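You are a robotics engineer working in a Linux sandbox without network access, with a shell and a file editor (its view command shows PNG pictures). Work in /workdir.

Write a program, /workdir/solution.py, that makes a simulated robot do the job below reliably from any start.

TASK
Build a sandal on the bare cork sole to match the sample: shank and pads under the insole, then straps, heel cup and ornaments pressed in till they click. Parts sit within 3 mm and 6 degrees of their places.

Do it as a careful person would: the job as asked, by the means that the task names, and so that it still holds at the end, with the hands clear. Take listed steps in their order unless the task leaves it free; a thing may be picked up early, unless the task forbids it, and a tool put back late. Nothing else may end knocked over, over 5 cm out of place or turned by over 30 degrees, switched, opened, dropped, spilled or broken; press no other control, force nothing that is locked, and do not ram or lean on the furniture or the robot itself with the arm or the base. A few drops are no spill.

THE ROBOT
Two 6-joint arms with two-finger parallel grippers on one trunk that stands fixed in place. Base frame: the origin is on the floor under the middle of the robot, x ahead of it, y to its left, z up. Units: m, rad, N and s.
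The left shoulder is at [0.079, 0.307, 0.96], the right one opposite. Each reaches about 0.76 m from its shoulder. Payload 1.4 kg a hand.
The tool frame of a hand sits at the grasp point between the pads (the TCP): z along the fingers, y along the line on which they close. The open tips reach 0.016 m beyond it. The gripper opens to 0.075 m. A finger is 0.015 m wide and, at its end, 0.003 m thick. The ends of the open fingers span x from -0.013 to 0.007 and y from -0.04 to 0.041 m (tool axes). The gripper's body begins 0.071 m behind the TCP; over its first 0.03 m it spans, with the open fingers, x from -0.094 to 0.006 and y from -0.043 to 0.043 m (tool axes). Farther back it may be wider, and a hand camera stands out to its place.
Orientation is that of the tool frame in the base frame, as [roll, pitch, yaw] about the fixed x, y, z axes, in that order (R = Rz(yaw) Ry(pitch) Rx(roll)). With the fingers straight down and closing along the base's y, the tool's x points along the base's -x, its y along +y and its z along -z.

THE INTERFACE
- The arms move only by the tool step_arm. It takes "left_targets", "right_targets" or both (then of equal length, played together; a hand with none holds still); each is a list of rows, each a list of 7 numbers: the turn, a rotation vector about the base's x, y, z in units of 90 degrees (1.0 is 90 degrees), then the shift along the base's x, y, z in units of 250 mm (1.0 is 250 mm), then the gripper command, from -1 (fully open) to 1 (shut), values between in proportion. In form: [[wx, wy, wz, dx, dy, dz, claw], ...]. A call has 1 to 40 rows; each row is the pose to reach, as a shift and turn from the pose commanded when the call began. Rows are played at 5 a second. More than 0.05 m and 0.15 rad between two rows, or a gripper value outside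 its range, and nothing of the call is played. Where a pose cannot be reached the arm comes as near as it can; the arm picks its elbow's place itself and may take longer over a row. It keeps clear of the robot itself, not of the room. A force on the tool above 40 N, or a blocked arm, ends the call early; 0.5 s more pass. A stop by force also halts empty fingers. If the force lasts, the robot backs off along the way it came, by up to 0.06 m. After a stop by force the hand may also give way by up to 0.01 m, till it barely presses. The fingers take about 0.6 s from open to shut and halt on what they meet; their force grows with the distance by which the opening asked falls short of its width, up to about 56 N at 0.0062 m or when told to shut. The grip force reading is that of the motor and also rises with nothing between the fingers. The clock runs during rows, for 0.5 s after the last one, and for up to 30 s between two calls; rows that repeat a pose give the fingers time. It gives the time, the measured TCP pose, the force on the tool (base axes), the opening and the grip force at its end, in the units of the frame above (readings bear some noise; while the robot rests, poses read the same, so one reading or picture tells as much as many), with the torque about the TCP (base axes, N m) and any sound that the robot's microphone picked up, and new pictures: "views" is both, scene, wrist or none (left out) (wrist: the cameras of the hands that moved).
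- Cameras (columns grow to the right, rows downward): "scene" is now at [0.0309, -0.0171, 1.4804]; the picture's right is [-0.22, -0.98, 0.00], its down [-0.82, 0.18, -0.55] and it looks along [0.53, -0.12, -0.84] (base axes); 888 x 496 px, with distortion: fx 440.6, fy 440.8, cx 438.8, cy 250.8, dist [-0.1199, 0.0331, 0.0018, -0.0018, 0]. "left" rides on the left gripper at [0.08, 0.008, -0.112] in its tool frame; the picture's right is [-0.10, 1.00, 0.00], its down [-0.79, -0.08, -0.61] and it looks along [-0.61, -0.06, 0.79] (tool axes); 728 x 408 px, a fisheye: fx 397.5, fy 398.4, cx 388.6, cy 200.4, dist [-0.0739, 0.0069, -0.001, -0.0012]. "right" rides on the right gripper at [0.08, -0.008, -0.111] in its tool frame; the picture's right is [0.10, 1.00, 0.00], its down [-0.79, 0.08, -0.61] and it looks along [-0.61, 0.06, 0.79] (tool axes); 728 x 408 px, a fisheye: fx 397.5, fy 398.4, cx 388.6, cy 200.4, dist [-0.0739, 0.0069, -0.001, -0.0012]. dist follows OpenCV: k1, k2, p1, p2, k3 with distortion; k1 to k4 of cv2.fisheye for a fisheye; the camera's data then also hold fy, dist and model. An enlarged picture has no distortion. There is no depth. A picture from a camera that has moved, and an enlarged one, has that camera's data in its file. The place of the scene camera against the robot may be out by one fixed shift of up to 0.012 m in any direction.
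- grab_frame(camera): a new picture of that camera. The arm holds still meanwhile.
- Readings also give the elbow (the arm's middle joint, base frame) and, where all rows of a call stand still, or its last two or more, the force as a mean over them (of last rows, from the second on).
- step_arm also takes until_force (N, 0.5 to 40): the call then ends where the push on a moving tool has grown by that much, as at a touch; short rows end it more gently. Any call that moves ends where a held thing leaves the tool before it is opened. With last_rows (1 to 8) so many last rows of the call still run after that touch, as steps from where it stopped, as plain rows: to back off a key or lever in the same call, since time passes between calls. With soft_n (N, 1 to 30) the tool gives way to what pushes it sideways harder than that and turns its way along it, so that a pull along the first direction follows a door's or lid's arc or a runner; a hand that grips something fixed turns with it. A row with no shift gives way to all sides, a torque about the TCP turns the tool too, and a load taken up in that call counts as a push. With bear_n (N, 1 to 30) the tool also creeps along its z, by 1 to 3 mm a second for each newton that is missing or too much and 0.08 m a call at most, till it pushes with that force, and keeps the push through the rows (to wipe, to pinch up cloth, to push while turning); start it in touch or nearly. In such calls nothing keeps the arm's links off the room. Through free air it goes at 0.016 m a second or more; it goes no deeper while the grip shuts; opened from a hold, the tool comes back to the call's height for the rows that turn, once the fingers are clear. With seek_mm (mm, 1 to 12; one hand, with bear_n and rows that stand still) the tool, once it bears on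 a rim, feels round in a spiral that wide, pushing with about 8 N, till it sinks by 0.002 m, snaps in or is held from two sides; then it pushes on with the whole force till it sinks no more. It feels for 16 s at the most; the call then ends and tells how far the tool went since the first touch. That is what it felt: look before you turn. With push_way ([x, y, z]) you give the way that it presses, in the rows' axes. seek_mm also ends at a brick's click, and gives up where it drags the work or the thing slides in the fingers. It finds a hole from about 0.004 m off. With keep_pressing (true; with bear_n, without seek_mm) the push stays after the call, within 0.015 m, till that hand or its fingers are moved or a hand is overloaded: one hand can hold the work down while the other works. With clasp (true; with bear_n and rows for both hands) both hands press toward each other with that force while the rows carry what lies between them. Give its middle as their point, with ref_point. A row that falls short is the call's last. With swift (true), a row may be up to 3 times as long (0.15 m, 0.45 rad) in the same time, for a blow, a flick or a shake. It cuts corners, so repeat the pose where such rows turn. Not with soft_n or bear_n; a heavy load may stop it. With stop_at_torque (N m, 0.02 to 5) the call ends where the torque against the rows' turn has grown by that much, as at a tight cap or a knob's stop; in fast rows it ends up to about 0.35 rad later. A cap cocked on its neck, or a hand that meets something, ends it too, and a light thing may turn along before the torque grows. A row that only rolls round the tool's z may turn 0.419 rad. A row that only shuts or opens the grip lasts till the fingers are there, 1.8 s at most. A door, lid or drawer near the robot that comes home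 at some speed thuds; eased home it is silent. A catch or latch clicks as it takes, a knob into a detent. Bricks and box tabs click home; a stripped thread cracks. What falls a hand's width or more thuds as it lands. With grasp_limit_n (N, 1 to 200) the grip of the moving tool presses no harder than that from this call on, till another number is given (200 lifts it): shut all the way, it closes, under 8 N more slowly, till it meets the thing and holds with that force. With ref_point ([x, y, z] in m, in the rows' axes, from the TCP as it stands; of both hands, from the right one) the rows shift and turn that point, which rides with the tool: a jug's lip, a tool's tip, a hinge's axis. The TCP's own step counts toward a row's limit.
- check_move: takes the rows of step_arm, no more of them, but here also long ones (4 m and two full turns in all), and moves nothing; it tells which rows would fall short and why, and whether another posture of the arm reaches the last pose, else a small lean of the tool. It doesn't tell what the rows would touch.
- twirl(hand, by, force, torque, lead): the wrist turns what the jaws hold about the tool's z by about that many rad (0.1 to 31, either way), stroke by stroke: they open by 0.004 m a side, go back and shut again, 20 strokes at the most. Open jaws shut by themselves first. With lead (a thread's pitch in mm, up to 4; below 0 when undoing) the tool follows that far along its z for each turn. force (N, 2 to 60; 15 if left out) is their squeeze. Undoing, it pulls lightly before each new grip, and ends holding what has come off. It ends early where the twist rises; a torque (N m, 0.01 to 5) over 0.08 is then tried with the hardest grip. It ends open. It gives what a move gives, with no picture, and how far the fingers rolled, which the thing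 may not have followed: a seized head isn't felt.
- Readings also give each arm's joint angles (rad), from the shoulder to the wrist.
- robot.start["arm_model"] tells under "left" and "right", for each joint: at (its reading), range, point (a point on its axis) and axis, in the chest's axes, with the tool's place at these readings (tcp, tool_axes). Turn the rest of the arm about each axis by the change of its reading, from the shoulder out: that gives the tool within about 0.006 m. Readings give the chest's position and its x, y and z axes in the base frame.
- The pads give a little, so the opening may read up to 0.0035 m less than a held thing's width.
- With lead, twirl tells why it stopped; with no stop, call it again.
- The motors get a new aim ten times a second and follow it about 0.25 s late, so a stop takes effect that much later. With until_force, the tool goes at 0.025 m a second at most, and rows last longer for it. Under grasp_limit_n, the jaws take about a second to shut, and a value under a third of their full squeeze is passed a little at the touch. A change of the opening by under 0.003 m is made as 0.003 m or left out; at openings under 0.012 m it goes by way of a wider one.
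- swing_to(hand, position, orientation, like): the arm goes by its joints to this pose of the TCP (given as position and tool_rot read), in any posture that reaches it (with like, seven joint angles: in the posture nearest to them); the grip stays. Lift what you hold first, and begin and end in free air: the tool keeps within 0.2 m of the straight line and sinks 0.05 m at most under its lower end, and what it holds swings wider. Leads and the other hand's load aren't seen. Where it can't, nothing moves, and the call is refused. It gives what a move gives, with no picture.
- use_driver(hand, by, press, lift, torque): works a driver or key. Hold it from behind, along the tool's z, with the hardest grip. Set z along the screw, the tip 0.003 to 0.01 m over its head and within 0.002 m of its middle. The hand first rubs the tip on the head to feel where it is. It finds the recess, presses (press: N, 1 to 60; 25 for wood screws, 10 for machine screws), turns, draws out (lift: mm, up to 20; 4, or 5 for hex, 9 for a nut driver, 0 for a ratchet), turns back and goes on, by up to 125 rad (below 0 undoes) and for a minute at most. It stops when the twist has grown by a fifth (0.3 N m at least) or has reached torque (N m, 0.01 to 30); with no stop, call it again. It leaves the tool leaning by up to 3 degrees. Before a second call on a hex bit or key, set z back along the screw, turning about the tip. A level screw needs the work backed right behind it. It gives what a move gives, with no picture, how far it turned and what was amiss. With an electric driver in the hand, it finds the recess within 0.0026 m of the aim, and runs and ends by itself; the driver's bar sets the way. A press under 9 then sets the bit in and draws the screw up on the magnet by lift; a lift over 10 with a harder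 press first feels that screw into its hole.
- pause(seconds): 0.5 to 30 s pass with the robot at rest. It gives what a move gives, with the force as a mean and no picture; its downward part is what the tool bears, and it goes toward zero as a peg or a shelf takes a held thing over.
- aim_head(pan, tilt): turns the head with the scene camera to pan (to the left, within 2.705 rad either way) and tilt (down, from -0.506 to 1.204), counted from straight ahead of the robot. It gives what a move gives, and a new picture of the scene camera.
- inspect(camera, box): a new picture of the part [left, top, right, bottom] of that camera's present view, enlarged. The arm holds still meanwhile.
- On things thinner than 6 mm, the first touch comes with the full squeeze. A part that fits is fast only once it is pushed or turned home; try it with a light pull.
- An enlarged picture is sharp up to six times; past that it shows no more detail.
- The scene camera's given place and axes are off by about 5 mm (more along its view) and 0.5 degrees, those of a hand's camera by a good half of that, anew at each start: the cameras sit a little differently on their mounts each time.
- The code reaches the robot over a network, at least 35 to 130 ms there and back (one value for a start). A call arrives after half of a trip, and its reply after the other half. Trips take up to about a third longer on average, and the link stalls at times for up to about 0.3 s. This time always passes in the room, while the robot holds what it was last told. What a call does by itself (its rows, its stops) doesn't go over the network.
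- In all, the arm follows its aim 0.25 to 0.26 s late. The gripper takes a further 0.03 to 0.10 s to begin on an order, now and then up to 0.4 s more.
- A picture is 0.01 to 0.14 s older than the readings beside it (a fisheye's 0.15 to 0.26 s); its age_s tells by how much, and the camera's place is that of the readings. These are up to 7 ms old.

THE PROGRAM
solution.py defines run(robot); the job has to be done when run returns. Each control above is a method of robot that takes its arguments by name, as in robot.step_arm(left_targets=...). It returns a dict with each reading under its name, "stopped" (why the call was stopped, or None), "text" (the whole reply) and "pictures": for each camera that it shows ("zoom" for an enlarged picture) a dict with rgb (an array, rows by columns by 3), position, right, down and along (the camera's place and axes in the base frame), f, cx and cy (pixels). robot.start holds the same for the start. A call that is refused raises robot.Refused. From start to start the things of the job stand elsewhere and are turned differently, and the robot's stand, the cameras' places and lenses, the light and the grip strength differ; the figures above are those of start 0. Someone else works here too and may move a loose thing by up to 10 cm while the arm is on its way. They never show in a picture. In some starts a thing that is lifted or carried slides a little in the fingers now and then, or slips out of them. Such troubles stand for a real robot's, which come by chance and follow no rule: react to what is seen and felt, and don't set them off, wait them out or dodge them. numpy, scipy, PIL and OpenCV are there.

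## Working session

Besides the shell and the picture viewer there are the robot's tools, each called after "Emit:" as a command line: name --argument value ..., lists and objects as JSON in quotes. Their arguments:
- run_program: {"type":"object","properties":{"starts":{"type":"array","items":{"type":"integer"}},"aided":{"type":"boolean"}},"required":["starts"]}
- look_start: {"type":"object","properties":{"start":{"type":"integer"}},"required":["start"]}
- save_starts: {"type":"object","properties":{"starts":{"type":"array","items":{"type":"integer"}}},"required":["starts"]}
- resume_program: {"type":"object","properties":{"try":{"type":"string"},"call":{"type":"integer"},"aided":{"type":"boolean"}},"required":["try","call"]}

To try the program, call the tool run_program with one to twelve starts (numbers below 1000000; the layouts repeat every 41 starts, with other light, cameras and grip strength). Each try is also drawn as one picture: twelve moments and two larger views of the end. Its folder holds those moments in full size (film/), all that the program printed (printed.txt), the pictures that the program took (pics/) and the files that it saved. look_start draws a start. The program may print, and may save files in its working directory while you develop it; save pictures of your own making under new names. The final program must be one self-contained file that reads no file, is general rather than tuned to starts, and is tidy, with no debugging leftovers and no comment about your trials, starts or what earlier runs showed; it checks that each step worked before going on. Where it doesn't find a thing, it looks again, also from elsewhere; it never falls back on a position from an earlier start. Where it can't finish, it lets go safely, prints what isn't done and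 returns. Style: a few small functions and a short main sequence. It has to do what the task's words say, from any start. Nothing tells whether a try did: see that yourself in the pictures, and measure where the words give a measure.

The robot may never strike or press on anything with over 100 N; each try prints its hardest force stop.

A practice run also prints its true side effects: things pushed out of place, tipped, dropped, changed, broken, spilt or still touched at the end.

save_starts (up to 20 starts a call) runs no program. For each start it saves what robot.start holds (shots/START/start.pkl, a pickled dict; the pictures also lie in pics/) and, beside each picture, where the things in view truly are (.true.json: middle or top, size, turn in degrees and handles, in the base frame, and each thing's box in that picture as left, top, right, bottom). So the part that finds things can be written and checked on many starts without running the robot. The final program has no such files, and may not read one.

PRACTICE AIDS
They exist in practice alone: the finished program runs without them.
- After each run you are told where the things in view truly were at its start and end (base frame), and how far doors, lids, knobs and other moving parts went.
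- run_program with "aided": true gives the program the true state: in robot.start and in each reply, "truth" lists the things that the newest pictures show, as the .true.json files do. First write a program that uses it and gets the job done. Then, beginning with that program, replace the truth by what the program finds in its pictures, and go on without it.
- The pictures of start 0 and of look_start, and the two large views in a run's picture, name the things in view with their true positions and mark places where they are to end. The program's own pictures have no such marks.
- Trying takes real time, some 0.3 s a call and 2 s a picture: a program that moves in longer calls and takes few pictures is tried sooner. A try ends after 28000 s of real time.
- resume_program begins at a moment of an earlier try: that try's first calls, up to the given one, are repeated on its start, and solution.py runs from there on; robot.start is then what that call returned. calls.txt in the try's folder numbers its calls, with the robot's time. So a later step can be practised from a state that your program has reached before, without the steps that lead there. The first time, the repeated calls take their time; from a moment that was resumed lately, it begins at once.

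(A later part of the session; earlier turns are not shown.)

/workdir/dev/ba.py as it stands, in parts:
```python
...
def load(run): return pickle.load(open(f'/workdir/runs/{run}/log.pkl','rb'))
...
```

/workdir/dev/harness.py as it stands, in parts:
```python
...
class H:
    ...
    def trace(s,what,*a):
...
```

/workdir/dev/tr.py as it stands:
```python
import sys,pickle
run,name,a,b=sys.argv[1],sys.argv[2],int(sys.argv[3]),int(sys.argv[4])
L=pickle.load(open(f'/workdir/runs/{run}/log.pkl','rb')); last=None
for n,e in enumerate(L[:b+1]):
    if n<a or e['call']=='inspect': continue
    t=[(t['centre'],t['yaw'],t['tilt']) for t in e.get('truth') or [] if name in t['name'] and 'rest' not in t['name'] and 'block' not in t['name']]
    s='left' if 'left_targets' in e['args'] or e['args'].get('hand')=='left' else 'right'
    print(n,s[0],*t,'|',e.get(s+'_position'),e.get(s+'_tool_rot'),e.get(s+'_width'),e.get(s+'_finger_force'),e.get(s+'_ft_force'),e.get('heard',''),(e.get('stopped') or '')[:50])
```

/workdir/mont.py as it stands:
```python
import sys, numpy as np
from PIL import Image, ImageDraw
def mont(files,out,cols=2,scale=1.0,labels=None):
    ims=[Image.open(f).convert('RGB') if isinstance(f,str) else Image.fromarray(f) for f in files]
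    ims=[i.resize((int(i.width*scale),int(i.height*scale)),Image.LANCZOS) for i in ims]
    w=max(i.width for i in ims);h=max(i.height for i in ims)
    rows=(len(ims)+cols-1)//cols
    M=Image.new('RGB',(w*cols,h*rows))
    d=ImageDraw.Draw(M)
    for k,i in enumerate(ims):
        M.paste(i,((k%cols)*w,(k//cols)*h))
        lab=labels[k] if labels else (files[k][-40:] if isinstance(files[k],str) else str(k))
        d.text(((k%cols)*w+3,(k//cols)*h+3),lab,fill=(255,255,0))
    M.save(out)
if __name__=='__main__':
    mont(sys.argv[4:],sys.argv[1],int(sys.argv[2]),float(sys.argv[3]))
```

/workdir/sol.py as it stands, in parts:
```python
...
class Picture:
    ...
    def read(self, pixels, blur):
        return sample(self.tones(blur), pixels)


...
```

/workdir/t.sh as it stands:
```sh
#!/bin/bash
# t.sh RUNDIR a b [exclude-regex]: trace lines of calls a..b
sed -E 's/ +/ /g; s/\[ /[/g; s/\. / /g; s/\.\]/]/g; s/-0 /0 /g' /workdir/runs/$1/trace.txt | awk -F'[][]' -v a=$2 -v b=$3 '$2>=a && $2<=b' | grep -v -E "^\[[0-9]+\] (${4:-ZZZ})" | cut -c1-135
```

```bash
cd /workdir && cat > dev/pop.py <<'E'
import sys,glob,pickle,re,numpy as np
np.set_printoptions(precision=1,suppress=True,linewidth=200)
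for d in sorted(sum((glob.glob(f'/workdir/runs/{p}*') for p in sys.argv[1:]),[])):
    try: L=pickle.load(open(d+'/log.pkl','rb'))
    except Exception: continue
    B=[(int(m[1]),m[2]) for m in re.finditer(r'\[(\d+)\] BUILT (.*?) TRUE',open(d+'/trace.txt').read())]
    for n,e in enumerate(L):
        if 'snap' in e.get('heard','') and e['call']=='step_arm' and n+3<len(L):
            s='left' if 'left_targets' in e['args'] else 'right'
            if e[s+'_width']<0.002: continue
            name=next((b for k,b in B if k>=n),'?')
            seq=[x for x in L[n:n+5] if x['call']=='step_arm'][:4]
            P=np.array([x[s+'_position'] for x in seq])*1e3; F=np.array([x[s+'_ft_force'] for x in seq]); R=np.array([x[s+'_tool_rot'] for x in seq])
            R=((R-R[0]+np.pi)%(2*np.pi)-np.pi)*57.3
            if 'stud' in name or 'buckle' in name or any('pop' in x.get('heard','') for x in seq):
                print(d[-11:],n,name[:7].ljust(7),'F',F[:3,2],'dz',P[1:4,2]-P[0,2],'lat',np.hypot(*F[1:3,:2].T),'rot',R[2],[x.get('heard','') for x in seq[1:]] if any(x.get('heard') for x in seq[1:]) else '')
E
python3 dev/pop.py 055 057 058 | cut -c1-190
```

```text
/055_start2 543 large s F [9.9 2.2 0.4] dz [2.9 3.5 4.4] lat [1.9 1.3] rot [ 0.3 -1.3 -0.3] 
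/055_start8 506 small s F [17.5  0.1 -0.8] dz [1.1 1.1 1.4] lat [1.7 0.2] rot [-0.2 -0.1  0. ] 
/055_start8 539 buckle  F [17.7  3.1  0.4] dz [1.3 1.5 1.8] lat [0.7 1.4] rot [-0.8  0.7 -0.6] 
/057_start0 507 small s F [12.1  2.9  0. ] dz [2.6 3.1 3.8] lat [0.9 0.4] rot [-0.1  0.4 -0.2] 
057_start10 509 small s F [-0.8  0.3 -0.5] dz [24.3 53.2 -7.1] lat [1.3 3.4] rot [  0.8  13.5 -30.1] 
057_start10 538 buckle  F [23.7  1.1  0.4] dz [2.1 2.3 2.5] lat [3.4 0.9] rot [-0.4  0.3 -0.3] 
057_start10 587 large s F [18.3  3.  -0.1] dz [2.2 2.4 2.6] lat [2.1 0.3] rot [-0.3 -0.1 -0.2] ['pop', '', 'snap']
057_start10 590 large s F [-0.1 -0.5  1.2] dz [ 24.  177.1 173.2] lat [2.  1.6] rot [ -0.5  11.7 -61.8] 
057_start11 485 small s F [17.3  0.5 -0.1] dz [3.3 3.8 3.8] lat [1.2 0.3] rot [-0.2  0.1 -0.1] ['pop', '', '']
057_start11 514 buckle  F [21.1  2.4  0.1] dz [6.7 7.2 8.2] lat [0.4 0.8] rot [-0.1  1.6 -0.6] 
057_start11 587 large s F [17.5  0.7 -1.7] dz [4.7 5.1 6.1] lat [0.9 1.5] rot [-0.1  1.1 -0.6] 
/057_start4 530 buckle  F [1.6 3.6 0.4] dz [-0.2  0.2  0.5] lat [0.5 1.4] rot [-0.2  0.  -0.3] 
/057_start5 491 small s F [18.8  2.6  1. ] dz [2.2 2.4 3.2] lat [2.2 1.8] rot [-0.1  0.5 -0.1] 
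/057_start5 523 buckle  F [ 5.5  2.8 -1.2] dz [0.3 0.6 0.9] lat [0.6 1.5] rot [0.  0.1 0. ] 
/057_start5 550 large s F [13.1  2.7 -1.1] dz [1.7 2.  2.3] lat [0.6 3. ] rot [-0.2  0.3 -0.1] 
/057_start7 534 small s F [11.   1.9 -2.2] dz [2.5 3.2 3.5] lat [0.9 0.7] rot [0.3 0.3 0.2] 
/057_start9 551 small s F [18.7  1.2 -1. ] dz [5.2 5.3 5.3] lat [0.9 0.4] rot [-0.8 -1.7  0.6] 
/057_start9 629 buckle  F [ 5.5  0.7 -0.2] dz [0.2 0.7 2.5] lat [0.6 1.3] rot [-0.3  0.  -0.3] 
/057_start9 728 large s F [ 3.9 -0.7 -0.1] dz [0.3 1.2 0.9] lat [2.8 1. ] rot [-0.1 -0.2 -0.1] 
058_start12 527 buckle  F [21.   3.   1.3] dz [4.8 5.3 5.2] lat [0.5 1.2] rot [0.4 1.  0. ] 
058_start12 566 large s F [16.   1.9 -1.4] dz [3.4 3.7 4. ] lat [1.1 0.5] rot [0.2 0.1 0. ] 
058_start14 440 small s F [18.   2.5  0.4] dz [2.1 3.7 3.4] lat [1.4 0.5] rot [-0.3  0.   0. ] ['', 'pop', '']
058_start14 474 buckle  F [21.9  0.9 -0.6] dz [5.  5.4 5.5] lat [2.6 1.3] rot [-0.7  1.1 -0.5] 
058_start14 504 large s F [20.   4.7  1.5] dz [3.8 5.3 5.3] lat [0.7 1.9] rot [ 0.5 -0.9 -0.2] ['pop', '', '']
058_start16 496 buckle  F [17.8  1.4 -0.1] dz [1.3 1.5 1.7] lat [0.8 1. ] rot [-0.6  0.  -0.1] 
058_start41 557 small s F [18.2  3.8  1.1] dz [5.  6.6 6.6] lat [2.5 1.4] rot [-0.3  1.1 -0.3] ['pop', '', '']
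058_start44 291 wide st F [22.7  3.8 -2.4] dz [2.3 2.7 2.7] lat [0.9 0.7] rot [0.4 0.6 0.1] ['', 'pop', 'snap']
058_start44 454 small s F [16.9  1.4  0.2] dz [6.8 7.6 7.6] lat [1.  0.3] rot [ 0.4 -1.3 -0.6] 
058_start44 513 buckle  F [19.   3.3  0.2] dz [1.5 1.8 2.7] lat [1.2 0.5] rot [0.2 0.5 0. ] 
058_start45 518 small s F [19.1  1.5 -0.7] dz [3.3 3.5 3.7] lat [1.9 0.9] rot [0.2 0.6 0.2] 
058_start45 612 large s F [17.3  1.5 -0.8] dz [5.  5.5 6.7] lat [3.2 1.4] rot [0.3 1.1 0.6] 
058_start47 492 buckle  F [21.5  1.  -1.3] dz [4.1 4.2 4.2] lat [0.9 1.3] rot [ 0.3  1.1 -0.1] 
```

```bash
cd /workdir && cat dev/press.py | head -30; python3 dev/press.py 055 057 058 | grep -E "stud|buckle" | cut -c1-170 | head -80
```

```text
import sys,re,glob
rows={}
for d in sorted(sum((glob.glob(f'/workdir/runs/{p}*') for p in sys.argv[1:]),[])):
    name=None; mode='held'; seq=None; last=0
    for l in open(d+'/trace.txt'):
        m=re.match(r'\[(\d+)\] (\w+) ?(.*)',l)
        if not m: continue
        n,w,r=int(m[1]),m[2],m[3]
        if w=='gripped': name=re.match(r'[a-z ]+',r)[0].strip(); mode='held'
        if w=='over': mode='tip'
        if w=='pressed':
            f=int(r.split()[0]); fz=float(re.findall(r'\[([^\]]*)\]',r)[1].split(',')[2]); snap=re.search(r'\] (\d+) (TRUE|$)',r)[1]!='0'
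            if f==12: seq=[]; rows.setdefault((name,mode),[]).append((d.split('/')[-1][:3]+d.split('start')[1],seq))
            seq.append(f"{fz:.0f}{'*' if snap else ''}{'B' if f>12 and n-last>1 else ''}"); last=n
for k,v in sorted(rows.items()):
    print(k,' | '.join(f"{','.join(s[-2:])}({len(s)})" for r,s in v))
('buckle', 'held') 26,29(5) | 14,18*(2) | 10,2B(2) | 18,1B(3) | 10,1B(2) | 9,1B(2) | 1(1) | 18,21*(3) | 18,24*(3) | 17,21*(3) | 10,-1B(2) | 11,0*B(2) | 18,4*B(3) | 21,2B(
('buckle', 'tip') 17,22*(3) | 18,-1*B(3) | 18,23*(3)
('large stud', 'held') 10*(1) | 27,30(5) | 13,18*(2) | 24,27(5) | 12,18*(2) | 13,1B(2) | 13*(1) | 24,3B(5) | 17,0B(3) | 11,-0*B(2) | 12,16*(2) | 10,20*(2) | 19,23(3) | 17
('large stud', 'tip') 12,18*(2) | 10,16*(2) | 10,18*(2) | 11,17*(2) | 11,16*(2)
('small stud', 'held') 26,6(5) | 25,7(4) | 26,29(5) | 26,28(5) | 10,18*(2) | 23,8(4) | 12*(1) | 26,28(5) | 26,30(5) | 10,17*(2) | 26,28(5) | 13,19*(2) | 11*(1) | 27,1B(5)
('small stud', 'tip') 9,18*(2) | 9,17*(2) | 10,18*(2) | 9,16*(2) | 11,16*(2) | 11,19*(2) | 12,17*(2)
```

```bash
cd /workdir && for d in runs/055* runs/057* runs/058*; do echo -n "$(basename $d | sed s/start//) "; grep -E "part insole|BUILT insole|END insole" $d/trace.txt | sed -E 's/ +/ /g; s/\[ /[/g; s/\. / /g; s/\.\]/]/g; s/-0 /0 /g; s/part insole//; s/insole TRUE//' | tail -3 | tr '\n' ' ' | cut -c1-200; echo; done
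```

```text
055_0 [218]  r q 0.88 n 456 [-0.6 0 0.3 0 0.2 -0.2] [218] BUILT  [0 0 -0.1] yaw 0.0 tilt 0 [708] END  [0 0 -0.1] yaw 0.0 tilt 0 

055_1 [273] END  [-96 239 -20.1] yaw -8.0 tilt 17 

055_10 [748] END  [-58 315 -17.1] yaw -10.0 tilt 0 

055_2 [222]  l q 0.96 n 466 [0.2 1.2 0.9 -0.2 -0.6 0 ] [222] BUILT  [0 0 -0.1] yaw 0.0 tilt 0 [549] END  [0 0 -0.1] yaw 0.0 tilt 0 

055_4 [258]  l q 0.98 n 352 [0.2 0.4 0.9 -0.1 0.2 -0.1] [258] BUILT  [0 -1 -0.1] yaw 0.0 tilt 0 [666] END  [0 -1 -0.1] yaw 0.0 tilt 0 

055_7 [953] END  [-124 240 -17.1] yaw -2.0 tilt 0 

055_8 [274]  l q 0.96 n 457 [0.3 1.1 0.5 0 -0.2 -0.1] [274] BUILT  [1 0 -0.1] yaw 0.0 tilt 0 [585] END  [0 0 -0.1] yaw 0.0 tilt 0 

055_9 [192]  l q 0.95 n 440 [-0.4 0.1 1.1 -0.1 -0.6 0 ] [192] BUILT  [0 0 -0.1] yaw 0.0 tilt 0 [864] END  [1 0 -0.1] yaw 0.0 tilt 0 

057_0 [230]  r q 0.96 n 452 [0.1 0.3 0 0.1 0.2 0.2] [230] BUILT  [0 1 -0.1] yaw 0.0 tilt 0 [798] END  [0 0 -0.1] yaw 0.0 tilt 0 

057_1 [201]  l q 0.95 n 380 [0.7 0.6 2.4 -0.9 -1.6 0.2] [213]  l q 0.95 n 377 [0.2 0.8 0.7 0 -0.4 0 ] [213] BUILT  [1 -1 -0.1] yaw 0.0 tilt 0 

057_10 [227]  l q 0.96 n 366 [-0.1 1 1 0 -0.4 -0.2] [227] BUILT  [0 0 -0.1] yaw 0.0 tilt 0 [593] END  [0 0 -0.1] yaw 0.0 tilt 0 

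057_11 [223]  l q 0.97 n 395 [0.3 0.7 0.6 0 -0.4 -0.1] [223] BUILT  [0 -1 -0.1] yaw 0.0 tilt 0 [593] END  [0 0 -0.1] yaw 0.0 tilt 0 

057_3 [33] END  [-146 222 -17.1] yaw 0.0 tilt 0 

057_4 [180]  l q 0.95 n 355 [-0.1 0.4 0.8 -0.2 0.6 0 ] [180] BUILT  [0 -1 -0.1] yaw 0.0 tilt 0 [708] END  [0 -1 -0.1] yaw 0.0 tilt 0 

057_5 [223]  l q 0.96 n 410 [-0.6 0.4 0.2 -0.1 -0.2 0.2] [223] BUILT  [0 -1 -0.1] yaw 0.0 tilt 0 [556] END  [0 -1 -0.1] yaw 0.0 tilt 0 

057_6 [30] END  [-116 310 -17.1] yaw 5.0 tilt 0 

057_7 [261]  l q 0.96 n 466 [0.5 0.8 0.5 -0.1 -0.5 0 ] [261] BUILT  [1 0 -0.1] yaw 0.0 tilt 0 [708] END  [1 0 -0.1] yaw 1.0 tilt 0 

057_9 [166]  l q 0.97 n 440 [-0.3 -0.1 1 0 -0.4 0.1] [166] BUILT  [0 0 -0.1] yaw 0.0 tilt 0 [735] END  [0 0 -0.1] yaw 1.0 tilt 0 

058_12 [255]  l q 0.96 n 463 [-0.1 -0.3 0.3 -0.1 0.2 0.4] [255] BUILT  [0 -1 -0.1] yaw 0.0 tilt 0 [572] END  [0 -1 -0.1] yaw 0.0 tilt 0 

058_13 [316] END  [-180 311 -17.1] yaw 3.0 tilt 0 

058_14 [172]  l q 0.97 n 358 [0 0.2 0.8 0 -0.1 -0.1] [172] BUILT  [0 -1 -0.1] yaw 0.0 tilt 0 [510] END  [0 -1 -0.1] yaw 0.0 tilt 0 

058_16 [192]  l q 0.97 n 467 [-0.2 0.8 0.8 0 -0.2 -0.1] [192] BUILT  [0 -1 -0.1] yaw -1.0 tilt 0 [543] END  [0 0 -0.1] yaw 0.0 tilt 0 

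058_41 [311]  r q 0.95 n 446 [0.4 -1.3 1.7 -0.6 -0.2 0.4] [311] BUILT  [1 -1 1.9] yaw 1.0 tilt 1 [726] END  [0 0 -0.1] yaw 0.0 tilt 0 

058_44 [196]  l q 0.98 n 489 [0.5 0.1 3.6 0.1 0 0.1] [196] BUILT  [1 1 2.9] yaw 0.0 tilt 0 [562] END  [1 1 1.9] yaw 0.0 tilt 2 

058_45 [162]  l q 0.97 n 475 [-0.5 0.4 0.3 -0.1 -0.2 0 ] [162] BUILT  [-1 -1 -0.1] yaw 0.0 tilt 0 [618] END  [0 0 -0.1] yaw 0.0 tilt 0 

058_47 [168]  l q 0.93 n 360 [0.3 0.2 2.2 0 -0.8 0.1] [168] BUILT  [0 0 1.9] yaw 1.0 tilt 3 [536] END  [0 1 -0.1] yaw 0.0 tilt 0 
```

```bash
cd /workdir && for p in "shank" "heel pad" "forefoot pad"; do echo $p; for d in runs/055* runs/057* runs/058*; do echo -n "$(basename $d | sed s/start//) "; grep -E "part $p|BUILT $p" $d/trace.txt | sed -E "s/ +/ /g; s/\[ /[/g; s/\. / /g; s/\.\]/]/g; s/-0 /0 /g; s/part $p//; s/$p TRUE//; s/\[[0-9]+\] //; s/ n [0-9]+//" | tail -2 | tr '\n' ' ' | cut -c1-200; echo; done; done
```

```text
shank
055_0  r q 1.00 [0 -1 0.4 -0.4 0.4 -0.1] BUILT  [0.4 -0.2 -0.1] yaw 0.0 tilt 0 

055_1  l q 0.99 [0.1 0.1 -0.2 0.1 -0.7 0 ] BUILT  [0.4 -0.2 -0.1] yaw 0.0 tilt 0 

055_10  l q 1.00 [0 0.9 0.6 0.7 0.4 -0.3] BUILT  [0.7 -0.2 -0.1] yaw -1.0 tilt 0 

055_2  l q 1.00 [0 0.8 0.8 0.3 0.3 0 ] BUILT  [0.1 -1.1 -0.1] yaw 0.0 tilt 0 

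055_4  l q 1.00 [0.1 -0.1 -0.4 -0.3 -0.6 -0.1] BUILT  [-0.3 -1.2 -0.1] yaw 0.0 tilt 0 

055_7  l q 1.00 [-0.1 -0.1 -0.5 -0.4 -1.9 0.1] BUILT  [-1 -0.2 -0.1] yaw 0.0 tilt 0 

055_8  l q 0.99 [0.3 0.2 0 0 0.5 -0.3] BUILT  [0.8 -1.1 -0.1] yaw 0.0 tilt 0 

055_9  l q 0.99 [0.1 0.1 0.2 0.2 0 -0.2] BUILT  [0.3 0.8 -0.1] yaw -1.0 tilt 0 

057_0  r q 1.00 [0.2 0.5 -0.8 0.1 -0.3 0.2] BUILT  [0.4 -0.2 -0.1] yaw 0.0 tilt 0 

057_1  l q 0.99 [0 0.6 0.6 0.9 0.7 -0.1] BUILT  [0.4 -0.2 -0.1] yaw 0.0 tilt 0 

057_10  l q 1.00 [0 0.7 1.4 0.2 0.4 0 ] BUILT  [0.7 -1.2 -0.1] yaw 0.0 tilt 0 

057_11  l q 0.99 [0 0.3 0 0.4 -1 0.1] BUILT  [0.4 -0.2 -0.1] yaw 0.0 tilt 0 

057_3 
057_4  l q 1.00 [0.1 0.3 0.6 0.4 -0.3 0 ] BUILT  [-0.3 -1.2 -0.1] yaw 0.0 tilt 0 

057_5  l q 0.98 [-0.4 0.4 0.5 0.7 4.7 -0.2] BUILT  [0.4 0.8 -0.1] yaw 0.0 tilt 0 

057_6 
057_7  l q 0.99 [-0.2 0.5 -0.2 0.4 -0.5 0 ] BUILT  [-1 0.8 -0.1] yaw 0.0 tilt 0 

057_9  l q 0.99 [0 -0.3 0.8 -0.4 0.1 0 ] BUILT  [0.3 -0.2 -0.1] yaw 0.0 tilt 0 

058_12  l q 0.88 [-0.7 -0.1 -0.4 -0.7 1.9 0 ] BUILT  [-1.1 1.3 2.9] yaw -1.0 tilt 4 

058_13 
058_14  l q 1.00 [-0.1 -0.2 -0.6 -0.5 -1.6 0.1] BUILT  [-0.2 -1.1 -0.1] yaw 0.0 tilt 0 

058_16  l q 1.00 [-0.2 0.7 0.8 0.4 1.5 0 ] BUILT  [-0.8 -1 -0.1] yaw 0.0 tilt 0 

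058_41  r q 1.00 [-0.1 -0.7 0 -0.3 0.3 0 ] BUILT  [0.4 -1.2 -0.1] yaw 0.0 tilt 0 

058_44  l q 0.99 [-0.1 0 0.6 -0.7 1.4 0 ] BUILT  [0.8 0.9 -0.1] yaw 0.0 tilt 0 

058_45  l q 1.00 [-0.3 -0.2 -0.7 -0.5 -0.1 0.1] BUILT  [-0.3 -1.2 -0.1] yaw 0.0 tilt 0 

058_47  l q 0.99 [0.1 0.6 1.5 1.1 0.4 0 ] BUILT  [1 -1.2 -0.1] yaw 0.0 tilt 0 

heel pad
055_0  l q 0.75 [0 0.3 0.2 -0.4 1.4 0.1] BUILT  [0.4 -0.5 -0.6] yaw -27.0 tilt 0 

055_1  l q 0.83 [-3.9 -0.4 2.4 0.3 1.5 0 ] BUILT  [-0.6 -0.5 -0.6] yaw 81.0 tilt 0 

055_10  r q 0.93 [-1 0.4 6.3 9.8 4 -0.1]  r q 0.93 [0 -0.8 6.2 -1.8 -6.1 0.9] 

055_2  l q 0.94 [1.9 1.6 5.5 -1.1 1.6 2.1] BUILT  [0.8 -0.4 -0.6] yaw 58.0 tilt 0 

055_4  l q 0.90 [-3.8 -0.6 3.1 1.2 0.6 1.1] BUILT  [-0.1 -0.5 -0.6] yaw -19.0 tilt 0 

055_7  l q 0.93 [0 0.9 5.9 12.4 -9 2.1]  l q 0.94 [0.5 -0.7 6.1 -4.7 -14 0.5] 

055_8  l q 0.92 [2.5 1.8 5.5 0.9 -0.9 0.3] BUILT  [1.2 -0.4 -0.6] yaw -79.0 tilt 0 

055_9  l q 0.89 [-4.2 0.4 3 1.4 0.8 -0.3] BUILT  [0.1 0.6 -0.6] yaw -44.0 tilt 0 

057_0  l q 0.79 [-0.4 0.1 -0.3 -0.1 -0.5 0 ] BUILT  [-0.6 0.5 -0.6] yaw -41.0 tilt 0 

057_1  l q 0.89 [-0.2 -0.3 0.3 -0.2 1.6 0.1] BUILT  [0.4 -1.5 -0.6] yaw 68.0 tilt 0 

057_10  l q 0.88 [-0.1 0.3 0.7 0.3 0.1 -0.4] BUILT  [-1.1 -0.5 -0.6] yaw 26.0 tilt 0 

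057_11  l q 0.92 [0.1 0.1 1.6 -0.6 0.5 0.2] BUILT  [-0.6 -0.5 -0.6] yaw -76.0 tilt 0 

057_3 
057_4  l q 0.92 [0.1 0.2 2 1.5 1.6 -0.8] BUILT  [-0.1 0.5 -0.6] yaw 72.0 tilt 0 

057_5  l q 0.91 [0 -0.1 2.2 0.4 -0.2 -0.9] BUILT  [0.4 -0.5 -0.6] yaw 42.0 tilt 0 

057_6 
057_7  l q 0.90 [0.1 0.2 0.9 -1.2 0.3 0.2] BUILT  [0.5 -0.4 -0.6] yaw 25.0 tilt 0 

057_9  l q 0.89 [-2.4 -0.5 1.4 -0.5 2.3 -1.5] BUILT  [0.1 -0.4 -0.6] yaw -45.0 tilt 0 

058_12  r q 0.90 [-0.2 0.2 0.7 0.4 0.7 -0.2] BUILT  [-0.9 0.6 -0.6] yaw -64.0 tilt 0 

058_13 
058_14  l q 0.92 [-1.2 0.3 2.2 -0.1 1.7 -2.3] BUILT  [0.2 -0.4 -0.6] yaw 38.0 tilt 0 

058_16  l q 0.92 [-0.1 -0.1 2.3 1 1.5 -0.4] BUILT  [1.1 -1.2 -0.6] yaw -56.0 tilt 0 

058_41  l q 0.81 [-0.1 0.3 -0.3 -0.7 0.5 -0.1] BUILT  [-0.6 -0.5 -0.6] yaw -45.0 tilt 0 

058_44  l q 0.87 [-0.4 0.2 0.4 1 -0.2 0.1] BUILT  [0.2 -0.4 -0.6] yaw -85.0 tilt 0 

058_45  l q 0.87 [-0.2 0.1 0.4 0.7 1.4 0 ] BUILT  [-1.1 -0.5 -0.6] yaw -68.0 tilt 0 

058_47  l q 0.87 [-0.1 -0.1 0.5 0 0.3 0.1] BUILT  [-0.5 -1.4 -0.6] yaw 2.0 tilt 0 

forefoot pad
055_0  r q 0.88 [-5 -0.3 4.1 0.4 1.2 0 ] BUILT  [0.4 0.1 -0.6] yaw 0.0 tilt 0 

055_1  r q 0.88 [-3.7 0 5.2 0.9 0.8 0.3] BUILT  [0.4 0.1 -0.6] yaw 1.0 tilt 0 

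055_10 
055_2  l q 0.88 [-5 0.1 3.9 0 0.8 0 ] BUILT  [0.3 0.1 -0.6] yaw 0.0 tilt 0 

055_4  l q 0.86 [-3.7 0.2 5.3 0.5 0.7 0.1] BUILT  [0.4 -0.9 -0.6] yaw 0.0 tilt 0 

055_7 
055_8  r q 0.90 [-1.9 -0.2 5.1 2.2 1.1 0.1] BUILT  [0.2 0.1 -0.6] yaw 0.0 tilt 0 

055_9  l q 0.84 [-5 0.2 3.8 0.6 1.3 0.1] BUILT  [-0.5 1.1 -0.6] yaw 0.0 tilt 0 

057_0  r q 0.88 [-4.3 0.1 2.7 1.1 0.1 0.2] BUILT  [0.4 1.1 -0.6] yaw 0.0 tilt 0 

057_1  r q 0.88 [-2.9 0 3.7 1.1 1.7 0.2] BUILT  [-0.6 0.1 -0.6] yaw 0.0 tilt 0 

057_10  l q 0.90 [-3.2 -0.1 3.4 0.2 0.8 0.3] BUILT  [0.4 0.1 -0.6] yaw 1.0 tilt 0 

057_11  r q 0.89 [-2.7 -0.2 3.4 0.4 1.6 0.7] BUILT  [-0.6 0.1 -0.6] yaw 1.0 tilt 0 

057_3 
057_4  l q 0.89 [-2.9 0.1 3.5 0 1.5 -0.1] BUILT  [-0.6 0.1 -0.6] yaw 0.0 tilt 0 

057_5  r q 0.89 [-2.7 0 3.6 1.4 1.8 1.1] BUILT  [-0.6 0.1 -0.6] yaw 1.0 tilt 0 

057_6 
057_7  l q 0.90 [-2.4 0.6 3 1.8 1.3 0.5] BUILT  [-0.5 1.1 -0.6] yaw 1.0 tilt 0 

057_9  l q 0.87 [-3.4 0.1 2.8 0.3 1.1 -0.1] BUILT  [-0.5 0.1 -0.6] yaw 0.0 tilt 0 

058_12  l q 0.91 [-0.8 0.1 1.5 0.4 0.8 0.1] BUILT  [-0.8 0.9 -0.6] yaw 0.0 tilt 0 

058_13 
058_14  l q 0.91 [-2 0.5 3.3 1.2 1.5 0 ] BUILT  [0.2 0.1 -0.6] yaw 0.0 tilt 0 

058_16  l q 0.90 [-1.9 0.5 3.6 1.3 1.4 0.6] BUILT  [-0.9 0 -0.6] yaw 0.0 tilt 0 

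058_41  r q 0.90 [-3.6 -0.2 2.9 -0.2 1.1 -0.1] BUILT  [0.4 0.1 -0.6] yaw 0.0 tilt 0 

058_44  l q 0.83 [-0.9 0.4 1.1 0.4 0.1 1.2] BUILT  [-0.8 1.1 -0.6] yaw 0.0 tilt 0 

058_45  l q 0.90 [-2 0.5 2.8 0.9 1.7 -0.5] BUILT  [-0.6 0.1 -0.6] yaw 0.0 tilt 0 

058_47  l q 0.90 [-2.4 0.5 3.2 1.2 1.5 0.4] BUILT  [-0.5 0.1 -0.6] yaw 1.0 tilt 0 
```

```bash
cd /workdir && cat dev/moves.py | head -30; python3 dev/moves.py 04 05 2>&1 | grep -v "^==" | cut -c1-170 | head -40; ./t.sh 058_start13 0 45 | head -24
```

```text
import sys,pickle,glob,numpy as np
for d in sorted(sum((glob.glob(f'/workdir/runs/{p}*') for p in sys.argv[1:]),[])):
    try: L=pickle.load(open(d+'/log.pkl','rb'))
    except Exception: continue
    last={}; pos={}; out=[]
    for n,e in enumerate(L):
        for s in ('left','right'):
            if s+'_position' in e: pos[s]=(np.array(e[s+'_position']),e[s+'_width'],e[s+'_finger_force'])
        if e.get('stopped') and 'left the tool' in e['stopped']: out.append(f'[{n}] SLIP')
        for t in e.get('truth') or []:
            if t['name'] in last:
                o,m=last[t['name']]; c=np.array(t['centre']); dd=np.linalg.norm(c-o['centre'])
                near=min(np.linalg.norm(p[0]-c) for p in pos.values()); held=any(p[2]>5 and np.linalg.norm(p[0]-c)<.08 for p in pos.values())
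                if dd>.02 and not held: out.append(f"[{m}-{n}] {t['name']} by {((c-o['centre'])*1e3).round()} tilt {o['tilt']}->{t['tilt']} yaw {o['yaw']}->{t['yaw']} hand {near*1e3:.0f}")
            last[t['name']]=(t,n)
    print(d.split('/')[-1],len(L),*out[:5],sep=' | ')
040_start1 | 11
041_start1 | 509 | [192-193] heel cup by [  0. -52.   0.] tilt 0->0 yaw -179.0->-178.0 hand 111
042_start1 | 157
043_start0 | 178
043_start2 | 598
044_start2 | 179
045_start2 | 85 | [8-9] large dome stud by [-8. 68.  0.] tilt 0->31 yaw -25.0->-21.0 hand 57
046_start2 | 30
047_start3 | 142 | [61] SLIP | [60-61] shoe shank by [  5. -61. -54.] tilt 7->15 yaw -43.0->-8.0 hand 28
048_start4 | 350 | [165-166] toe strap by [57.  1.  0.] tilt 90->90 yaw 89.0->85.0 hand 62
049_start3 | 50
050_start3 | 27 | [3-4] shoe shank by [ -1.  -1. -31.] tilt 2->0 yaw -2.0->-2.0 hand 147
051_start4 | 204
051_start5 | 704 | [380] SLIP | [379-380] wide strap by [-106. -247.  -53.] tilt 6->0 yaw 180.0->159.0 hand 205
051_start6 | 363 | [225-226] toe strap by [23. -6. -9.] tilt 6->90 yaw 80.0->81.0 hand 84
051_start7 | 158
052_start0 | 298 | [224-225] leather insole by [   14.  -400. -1025.] tilt 28->180 yaw 25.0->27.0 hand 1099
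052_start1 | 570 | [459-460] sandal buckle by [ -2. -22. -22.] tilt 128->154 yaw 179.0->178.0 hand 69
052_start10 | 361 | [266-267] toe strap by [   0.   -6. -151.] tilt 50->0 yaw -163.0->-169.0 hand 162
052_start4 | 710 | [194-195] toe strap by [-60. -77.   0.] tilt 90->90 yaw 89.0->88.0 hand 130 | [259-260] toe strap by [ 9. 22. -9.] tilt 6->90 yaw 159.0->159.0 hand 58 
052_start6 | 743 | [277-278] instep strap by [-15.  41. -26.] tilt 7->90 yaw -159.0->-160.0 hand 73
052_start7 | 313 | [221-222] toe strap by [  0.  23. -10.] tilt 7->90 yaw 180.0->179.0 hand 54 | [270-271] toe strap by [ 106.  -80. -962.] tilt 49->113 yaw -37.0->-1.0 h
052_start8 | 598 | [140] SLIP | [139-140] forefoot pad by [-66. -27. -23.] tilt 1->0 yaw 156.0->165.0 hand 203 | [179] SLIP | [178-179] forefoot pad by [  2. -11. -27.] t
052_start9 | 272 | [160] SLIP | [172] SLIP | [184-185] leather insole by [-20.  -1.  -8.] tilt 14->0 yaw 180.0->179.0 hand 43 | [201] SLIP
053_start9 | 28
055_start0 | 709 | [552-553] small dome stud by [-20.  46.   0.] tilt 0->178 yaw 29.0->18.0 hand 66
055_start1 | 274 | [191] SLIP
055_start10 | 749
055_start2 | 550 | [237-238] toe strap by [  8. -21. -13.] tilt 7->90 yaw 16.0->17.0 hand 56
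055_start4 | 667 | [458-459] sandal buckle by [-16.  34. -16.] tilt 0->16 yaw -157.0->-159.0 hand 269
055_start7 | 954
055_start8 | 586
055_start9 | 865
057_start0 | 799
057_start10 | 594
057_start11 | 594
057_start3 | 34
057_start4 | 709 | [665] SLIP | [675-676] large dome stud by [  425.   518. -1010.] tilt 117->180 yaw -104.0->-113.0 hand 1253
057_start5 | 557
057_start6 | 31
[19] calibration l q 0.94 n 716 [2.8 -22.5 3.8 -1.4 -3.1 -3.6]
[22] calibration l q 0.95 n 642 [0.4 -0.5 -0.4 1.1 0.8 0.4]
[25] calibration l q 0.96 n 582 [1.5 -2.2 -1.2 0.2 -0.4 0.6]
[28] calibration l q 0.16 n 684 [12.9 48.1 31 4.6 -2 -4 ]
[30] calibration l q 0.17 n 650 [16.3 40.4 -32.9 10.8 -1.8 2.4]
[32] calibration l q 0.13 n 679 [10.8 -4.3 18.6 -3.6 -4.8 -0.6]
[34] calibration l q 0.18 n 597 [2.7 26 17.5 1 -3.7 -1.9]
[36] calibration l q 0.19 n 677 [12.4 51.3 -20.4 14.5 -4.4 -3 ]
[38] calibration l q 0.19 n 653 [7.7 42 22.5 3.2 -0.1 0.1]
[43] calibration r q 0.15 n 598 [12.1 33.2 41.2 4.5 -1.6 0.7]
```

```bash
cd /workdir && cat > dev/cow.py <<'E'
import sys,pickle,glob,numpy as np
for d in sorted(sum((glob.glob(f'/workdir/runs/{p}*') for p in sys.argv[1:]),[])):
    try: L=pickle.load(open(d+'/log.pkl','rb'))
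    except Exception: continue
    last={}; pos={}; out=[]
    for n,e in enumerate(L):
        for s in ('left','right'):
            if s+'_position' in e: pos[s]=(np.array(e[s+'_position']),e[s+'_width'],e[s+'_finger_force'])
        for t in e.get('truth') or []:
            if t['name'] in last:
                o,m=last[t['name']]; c=np.array(t['centre']); dd=c-o['centre']
                if np.linalg.norm(dd)>.008 and abs(dd[2])<.002 and abs(o['tilt']-t['tilt'])<3 and not any(p[2]>5 and np.linalg.norm(p[0]-c)<.08 for p in pos.values()):
                    near=min(np.linalg.norm(p[0]-o['centre']) for p in pos.values())
                    out.append(f"[{m}-{n}] t{e.get('time_s')} {t['name']} by {(dd*1e3).round()} yaw {o['yaw']}->{t['yaw']} hand {near*1e3:.0f}")
            last[t['name']]=(t,n)
    if out: print(d.split('/')[-1],*out[:3],sep=' | ')
E
python3 dev/cow.py 03 04 05 | cut -c1-260
```

```text
041_start1 | [192-193] t448.2 heel cup by [  0. -52.   0.] yaw -179.0->-178.0 hand 95
048_start4 | [165-166] t308.8 toe strap by [57.  1.  0.] yaw 89.0->85.0 hand 45
052_start4 | [194-195] t395.0 toe strap by [-60. -77.   0.] yaw 89.0->88.0 hand 57
052_start9 | [189-190] t380.5 insole rest by [13.  0.  0.] yaw -95.0->-95.0 hand 53
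055_start1 | [185-186] t367.1 leather insole by [ 8. -1.  0.] yaw 174.0->172.0 hand 29
058_start12 | [66-67] t151.0 shoe shank by [12. -8.  0.] yaw 129.0->122.0 hand 26 | [66-67] t151.0 shank block by [10. -3.  0.] yaw -115.0->-111.0 hand 39
058_start13 | [25-26] t57.8 cork sole by [22. 94.  0.] yaw -180.0->-180.0 hand 107
058_start45 | [167-168] t311.7 toe strap by [-7. 75.  0.] yaw 89.0->85.0 hand 48
```

```bash
cd /workdir && ./t.sh 058_start41 560 640 "stand|sample|sign|evenness|carrier" | head -60; python3 dev/tr.py 058_start41 buckle 562 600 | cut -c1-170 | head -30
```

```text
[561] BUILT small stud TRUE [0.1 0.2 1.4] yaw 14.0 tilt 0
[561] CHECKPOINT small stud t 1080.3 wall 1050
[563] buckle r q 0.86 n 340 [0.4 8.3 -0.2 -0.3 0 1.8]
[563] large stud r q 0.85 n 317 [-1.8 5.8 0.2 -0.2 -0.4 0.5]
[565] buckle r q 0.83 n 311 [-3.7 1.3 1.4 -0.2 0.5 0.4]
[568] felt buckle [1.8 -1.2 0.7] [0.7, 0.6, -1.1]
[571] at grasp [0.1 0 -3.6 1.7 0.8 -1.2]
[572] at grasp [-0.2 0.4 0.3 0.4 -0.5 0.1]
[573] gripped buckle 26.2 27.343173134382898 26.2
[575] hold buckle r q 0.77 n 446 [0.1 0.2 0.1 5.1 -0.5 -0.7]
[577] TROUBLE it slipped out of the fingers
[584] large stud r q 0.93 n 422 [0 -0.5 1.1 0 0 -0.2]
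[584] scan [66.2 -37.2 74 ] {'buckle': array([715., -467., 759])}
[587] buckle r q 0.85 n 364 [-0.6 -2.9 -15.2 0.5 2.5 0.3]
[589] buckle r q 0.63 n 336 [1.8 -2.1 0 -0.4 -1.4 -0.6]
[592] felt buckle [3.1 -0.7 -0.6] [1.8, 0.2, 0.3]
[595] at grasp [-2.7 0.1 -4.5 1.2 11.2 0 ]
[596] at grasp [0.8 -1.2 2.7 -0.6 -6.7 -0.6]
[597] at grasp [0.2 -0.1 2.4 -0.5 -0.7 0 ]
[599] gripped buckle 0.0 34.49084538251407 42.7
[601] hold buckle r q 0.18 n 452 [-6 1 -5.3 -0.5 14.8 -0.1]
[601] TROUBLE the buckle is not held as it should be
[608] large stud r q 0.98 n 113 [-0.7 0.1 0.1 0 0 0.2]
[608] scan [71.6 -47.2 74 ] {'buckle': array([713., -471., 759])}
[611] buckle r q 0.69 n 359 [6.3 -4.6 -17.8 0.1 0.4 -3.4]
[613] buckle r q 0.55 n 326 [-1.8 1 2.2 0.2 0.1 0.6]
[613] TROUBLE the buckle is not where it was
[616] large stud r q 0.97 n 145 [0.7 -0.4 0.1 0 0 -0.2]
[616] scan [71.9 -47.5 74 ] {'buckle': array([714., -471., 759])}
[619] buckle r q 0.67 n 351 [5.5 -4.7 -17.1 0 0.1 -2.8]
[621] buckle r q 0.53 n 331 [-1.2 2.1 1 0.3 0.2 1.2]
[621] TROUBLE the buckle is not where it was
[624] large stud r q 0.98 n 146 [0.4 0 0 0 0 -0.2]
[624] scan [71.9 -47.6 74 ] {'buckle': array([714., -471., 759])}
[627] buckle r q 0.70 n 355 [4 -4.4 -17 0.1 0.4 -2.6]
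[629] buckle r q 0.53 n 336 [-1.5 1 1.2 0.1 0.2 0.8]
[629] TROUBLE the buckle is not where it was
[632] large stud r q 0.97 n 86 [-0.8 -0.1 0 0 0 -0.2]
[632] scan [71.8 -47.5 74 ] {'buckle': array([714., -471., 759])}
[635] buckle r q 0.68 n 353 [5.7 -4.6 -17.2 0 0.4 -3.2]
[637] buckle r q 0.56 n 321 [-1.3 1.5 1.8 0.3 -0.1 1 ]
[639] buckle r q 0.51 n 313 [0.8 2.4 0.7 -0.2 0.2 0.4]
[639] TROUBLE the buckle is not where it was
562 r ([0.673, -0.518, 0.762], 172.0, 0) | [0.601, -0.5128, 0.8365] [3.112, 0.882, 2.91] 0.0595 0.1 [1.7, -1.0, -1.5]  
564 r ([0.673, -0.518, 0.762], 172.0, 0) | [0.6439, -0.5151, 0.8053] [3.131, 0.895, 2.953] 0.0364 0.1 [-1.3, -0.7, 0.0]  
566 r ([0.673, -0.518, 0.762], 172.0, 0) | [0.6442, -0.515, 0.8057] [3.131, 0.895, 2.953] 0.0 21.1 [-1.0, 0.2, 0.7]  
567 r ([0.673, -0.518, 0.762], 172.0, 0) | [0.6664, -0.5139, 0.7959] [3.129, 0.887, 2.965] 0.0 21.4 [-0.8, 0.6, -0.2]  
568 r ([0.673, -0.518, 0.762], 172.0, 0) | [0.6681, -0.5162, 0.7881] [3.135, 0.895, 2.965] 0.0 21.6 [0.7, 0.6, -1.1]  
569 r ([0.673, -0.518, 0.762], 172.0, 0) | [0.6672, -0.5144, 0.7925] [3.136, 0.885, 2.967] 0.0 21.5 [-0.4, -0.8, -0.2]  
570 r ([0.673, -0.518, 0.762], 172.0, 0) | [0.667, -0.5146, 0.7926] [3.136, 0.885, 2.967] 0.0371 0.1 [0.2, 0.6, 0.1]  
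571 r ([0.673, -0.518, 0.762], 172.0, 0) | [0.6661, -0.5149, 0.7878] [3.135, 0.885, 2.967] 0.0371 0.0 [-2.0, 0.9, -0.5]  
572 r ([0.673, -0.518, 0.762], 172.0, 0) | [0.6664, -0.5154, 0.7839] [3.133, 0.885, 2.964] 0.0371 0.1 [-0.4, 1.1, 0.1]  
573 r ([0.674, -0.517, 0.763], 172.0, 5) | [0.6665, -0.5152, 0.7839] [3.133, 0.885, 2.964] 0.0262 26.2 [-0.4, -0.3, -0.3]  
574 r ([0.673, -0.517, 0.783], 172.0, 5) | [0.6657, -0.5145, 0.804] [3.131, 0.878, 2.964] 0.0262 27.0 [-1.8, 0.8, 0.0]  
576 r ([0.722, -0.472, 0.744], -59.0, 0) | [0.66, -0.3702, 0.8465] [-3.11, 0.846, 3.053] 0.0 0.1 [1.0, -0.3, 0.2]  stopped in row 6 (right hand): the held thing left
577 r ([0.722, -0.472, 0.744], -59.0, 0) | [0.6598, -0.3699, 0.8458] [-3.11, 0.845, 3.053] 0.0 0.2 [-0.5, 0.8, -0.2]  
578 r ([0.722, -0.472, 0.744], -59.0, 0) | [0.6598, -0.3699, 0.8458] [-3.11, 0.845, 3.053] 0.0 0.0 [-0.4, 0.0, -0.2]  
579 r ([0.722, -0.472, 0.744], -59.0, 0) | [0.6595, -0.3704, 0.8457] [-3.112, 0.843, 3.051] 0.0 0.1 [0.1, -0.1, -0.3]  
580 r ([0.722, -0.472, 0.744], -59.0, 0) | [0.6595, -0.3702, 0.8457] [-3.112, 0.843, 3.052] 0.0371 0.0 [0.6, -0.1, 0.2]  
581 r ([0.722, -0.472, 0.744], -59.0, 0) | [0.6554, -0.3701, 0.8738] [-3.112, 0.852, 3.053] 0.0371 0.1 [1.7, 0.3, 0.0]  
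582 r ([0.722, -0.472, 0.744], -59.0, 0) | [0.6332, -0.3614, 0.8965] [-2.993, -0.578, -1.393] 0.0751 0.1 [-4.0, -0.1, -0.2]  
583 r ([0.722, -0.472, 0.744], -59.0, 0) | [0.6341, -0.3625, 0.8962] [-2.99, -0.578, -1.396] 0.0751 0.0 [0.6, -0.7, 0.1]  
585 r ([0.722, -0.472, 0.744], -59.0, 0) | [0.6506, -0.4221, 0.8398] [-2.918, 0.839, 2.832] 0.0598 0.1 [0.9, -0.9, 0.1]  
586 r ([0.722, -0.472, 0.744], -59.0, 0) | [0.6566, -0.4249, 0.8413] [3.093, 0.909, 2.496] 0.0598 0.0 [-0.7, 0.7, 0.7]  
588 r ([0.722, -0.472, 0.744], -59.0, 0) | [0.691, -0.4486, 0.789] [3.123, 0.857, 2.522] 0.0432 0.1 [-2.1, 0.4, 0.2]  
590 r ([0.722, -0.472, 0.744], -59.0, 0) | [0.6912, -0.449, 0.7893] [3.121, 0.857, 2.522] 0.0003 0.0 [-0.9, -0.2, 0.5]  
591 r ([0.722, -0.472, 0.744], -59.0, 0) | [0.715, -0.4678, 0.783] [3.098, 0.89, 2.496] 0.0003 0.1 [-6.6, 0.6, 1.1]  
592 r ([0.722, -0.472, 0.744], -59.0, 0) | [0.718, -0.466, 0.7715] [3.1, 0.899, 2.497] 0.0003 0.0 [1.8, 0.2, 0.3]  
593 r ([0.722, -0.472, 0.744], -59.0, 0) | [0.7134, -0.4657, 0.772] [3.117, 0.882, 2.512] 0.0003 0.0 [-4.3, 0.9, -0.2]  
594 r ([0.722, -0.472, 0.744], -59.0, 0) | [0.7134, -0.4652, 0.7725] [3.117, 0.882, 2.512] 0.0445 0.1 [-0.3, 0.8, 0.2]  
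595 r ([0.722, -0.472, 0.744], -59.0, 0) | [0.7177, -0.4655, 0.7697] [3.099, 0.896, 2.499] 0.0445 0.1 [-0.3, 0.0, -0.6]  
596 r ([0.722, -0.472, 0.744], -59.0, 0) | [0.7143, -0.4643, 0.7625] [3.112, 0.88, 2.51] 0.0445 0.1 [-5.6, 0.7, 0.6]  
597 r ([0.722, -0.472, 0.744], -59.0, 0) | [0.7149, -0.4654, 0.7628] [3.108, 0.885, 2.506] 0.0445 0.0 [-4.7, 1.0, 1.0]  
```

```bash
cd /workdir/runs/058_start41 && python3 ../../mont.py ../../v/m.png 3 0.55 f0587_buckle.jpg f0589_buckle.jpg f0601_hold_buckle.jpg f0611_buckle.jpg f0613_buckle.jpg f0565_buckle.jpg; cd /workdir; python3 dev/tr.py 058_start41 buckle 597 603 | cut -c1-170
```

```text
597 r ([0.722, -0.472, 0.744], -59.0, 0) | [0.7149, -0.4654, 0.7628] [3.108, 0.885, 2.506] 0.0445 0.0 [-4.7, 1.0, 1.0]  
598 r ([0.722, -0.472, 0.744], -59.0, 0) | [0.7157, -0.4654, 0.7691] [3.107, 0.888, 2.504] 0.0445 0.0 [5.8, -0.5, -1.3]  
599 r ([0.721, -0.473, 0.744], -59.0, 0) | [0.7174, -0.4656, 0.7727] [3.101, 0.894, 2.501] 0.0 42.7 [1.8, -1.2, 0.1]  
600 r ([0.721, -0.473, 0.744], -59.0, 0) | [0.7144, -0.4653, 0.7892] [3.107, 0.887, 2.504] 0.0 42.8 [-2.9, 0.3, 0.3]  
602 r ([0.721, -0.473, 0.744], -59.0, 0) | [0.7145, -0.4652, 0.7895] [3.107, 0.887, 2.504] 0.0 43.1 [-3.3, 0.4, -0.1]  
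603 r ([0.721, -0.473, 0.744], -59.0, 0) | [0.7146, -0.4652, 0.7896] [3.107, 0.887, 2.504] 0.0 43.2 [-2.8, 0.2, -0.9]  
```

View /workdir/v/m.png

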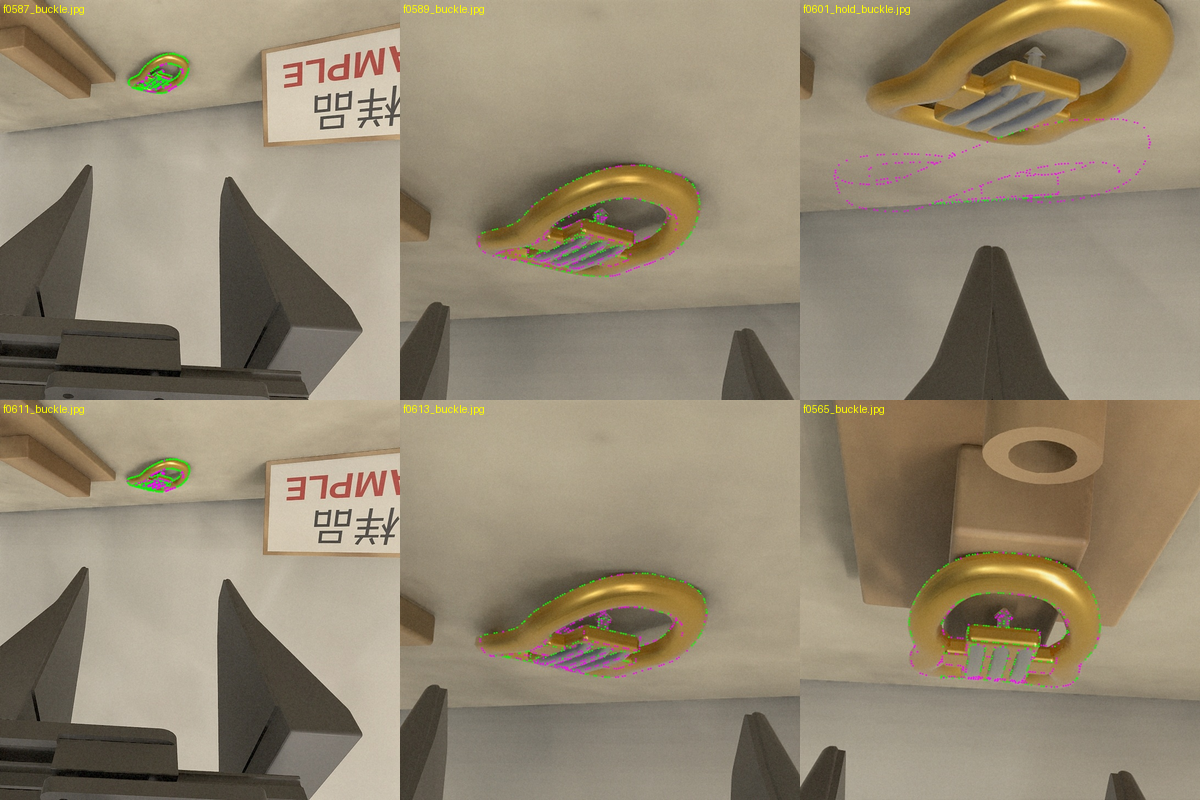

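```bash
cd /workdir && cp -r src bak/src_058 && cat ed.py && python3 - <<'E'
import pickle,glob,collections
c=collections.Counter()
for f in sorted(glob.glob('/workdir/runs/05[78]*/log.pkl')):
    for e in pickle.load(open(f,'rb')):
        if e.get('heard'): c[e['heard']]+=1
print(c)
E
```

```text
def sub(f,a,b,n=1):
    import glob
    f=glob.glob(f'/workdir/src/{f}*')[0]
    s=open(f).read(); assert a in s,(f,a); open(f,'w').write(s.replace(a,b) if n==0 else s.replace(a,b,n))
def between(f,a,b,new):
    import glob
    f=glob.glob(f'/workdir/src/{f}*')[0]
    s=open(f).read(); i=s.index(a); j=s.index(b,i+1) if b else len(s); open(f,'w').write(s[:i]+new+s[j:])
Counter({'snap': 95, 'pop': 6, 'thud, thud': 1})
```

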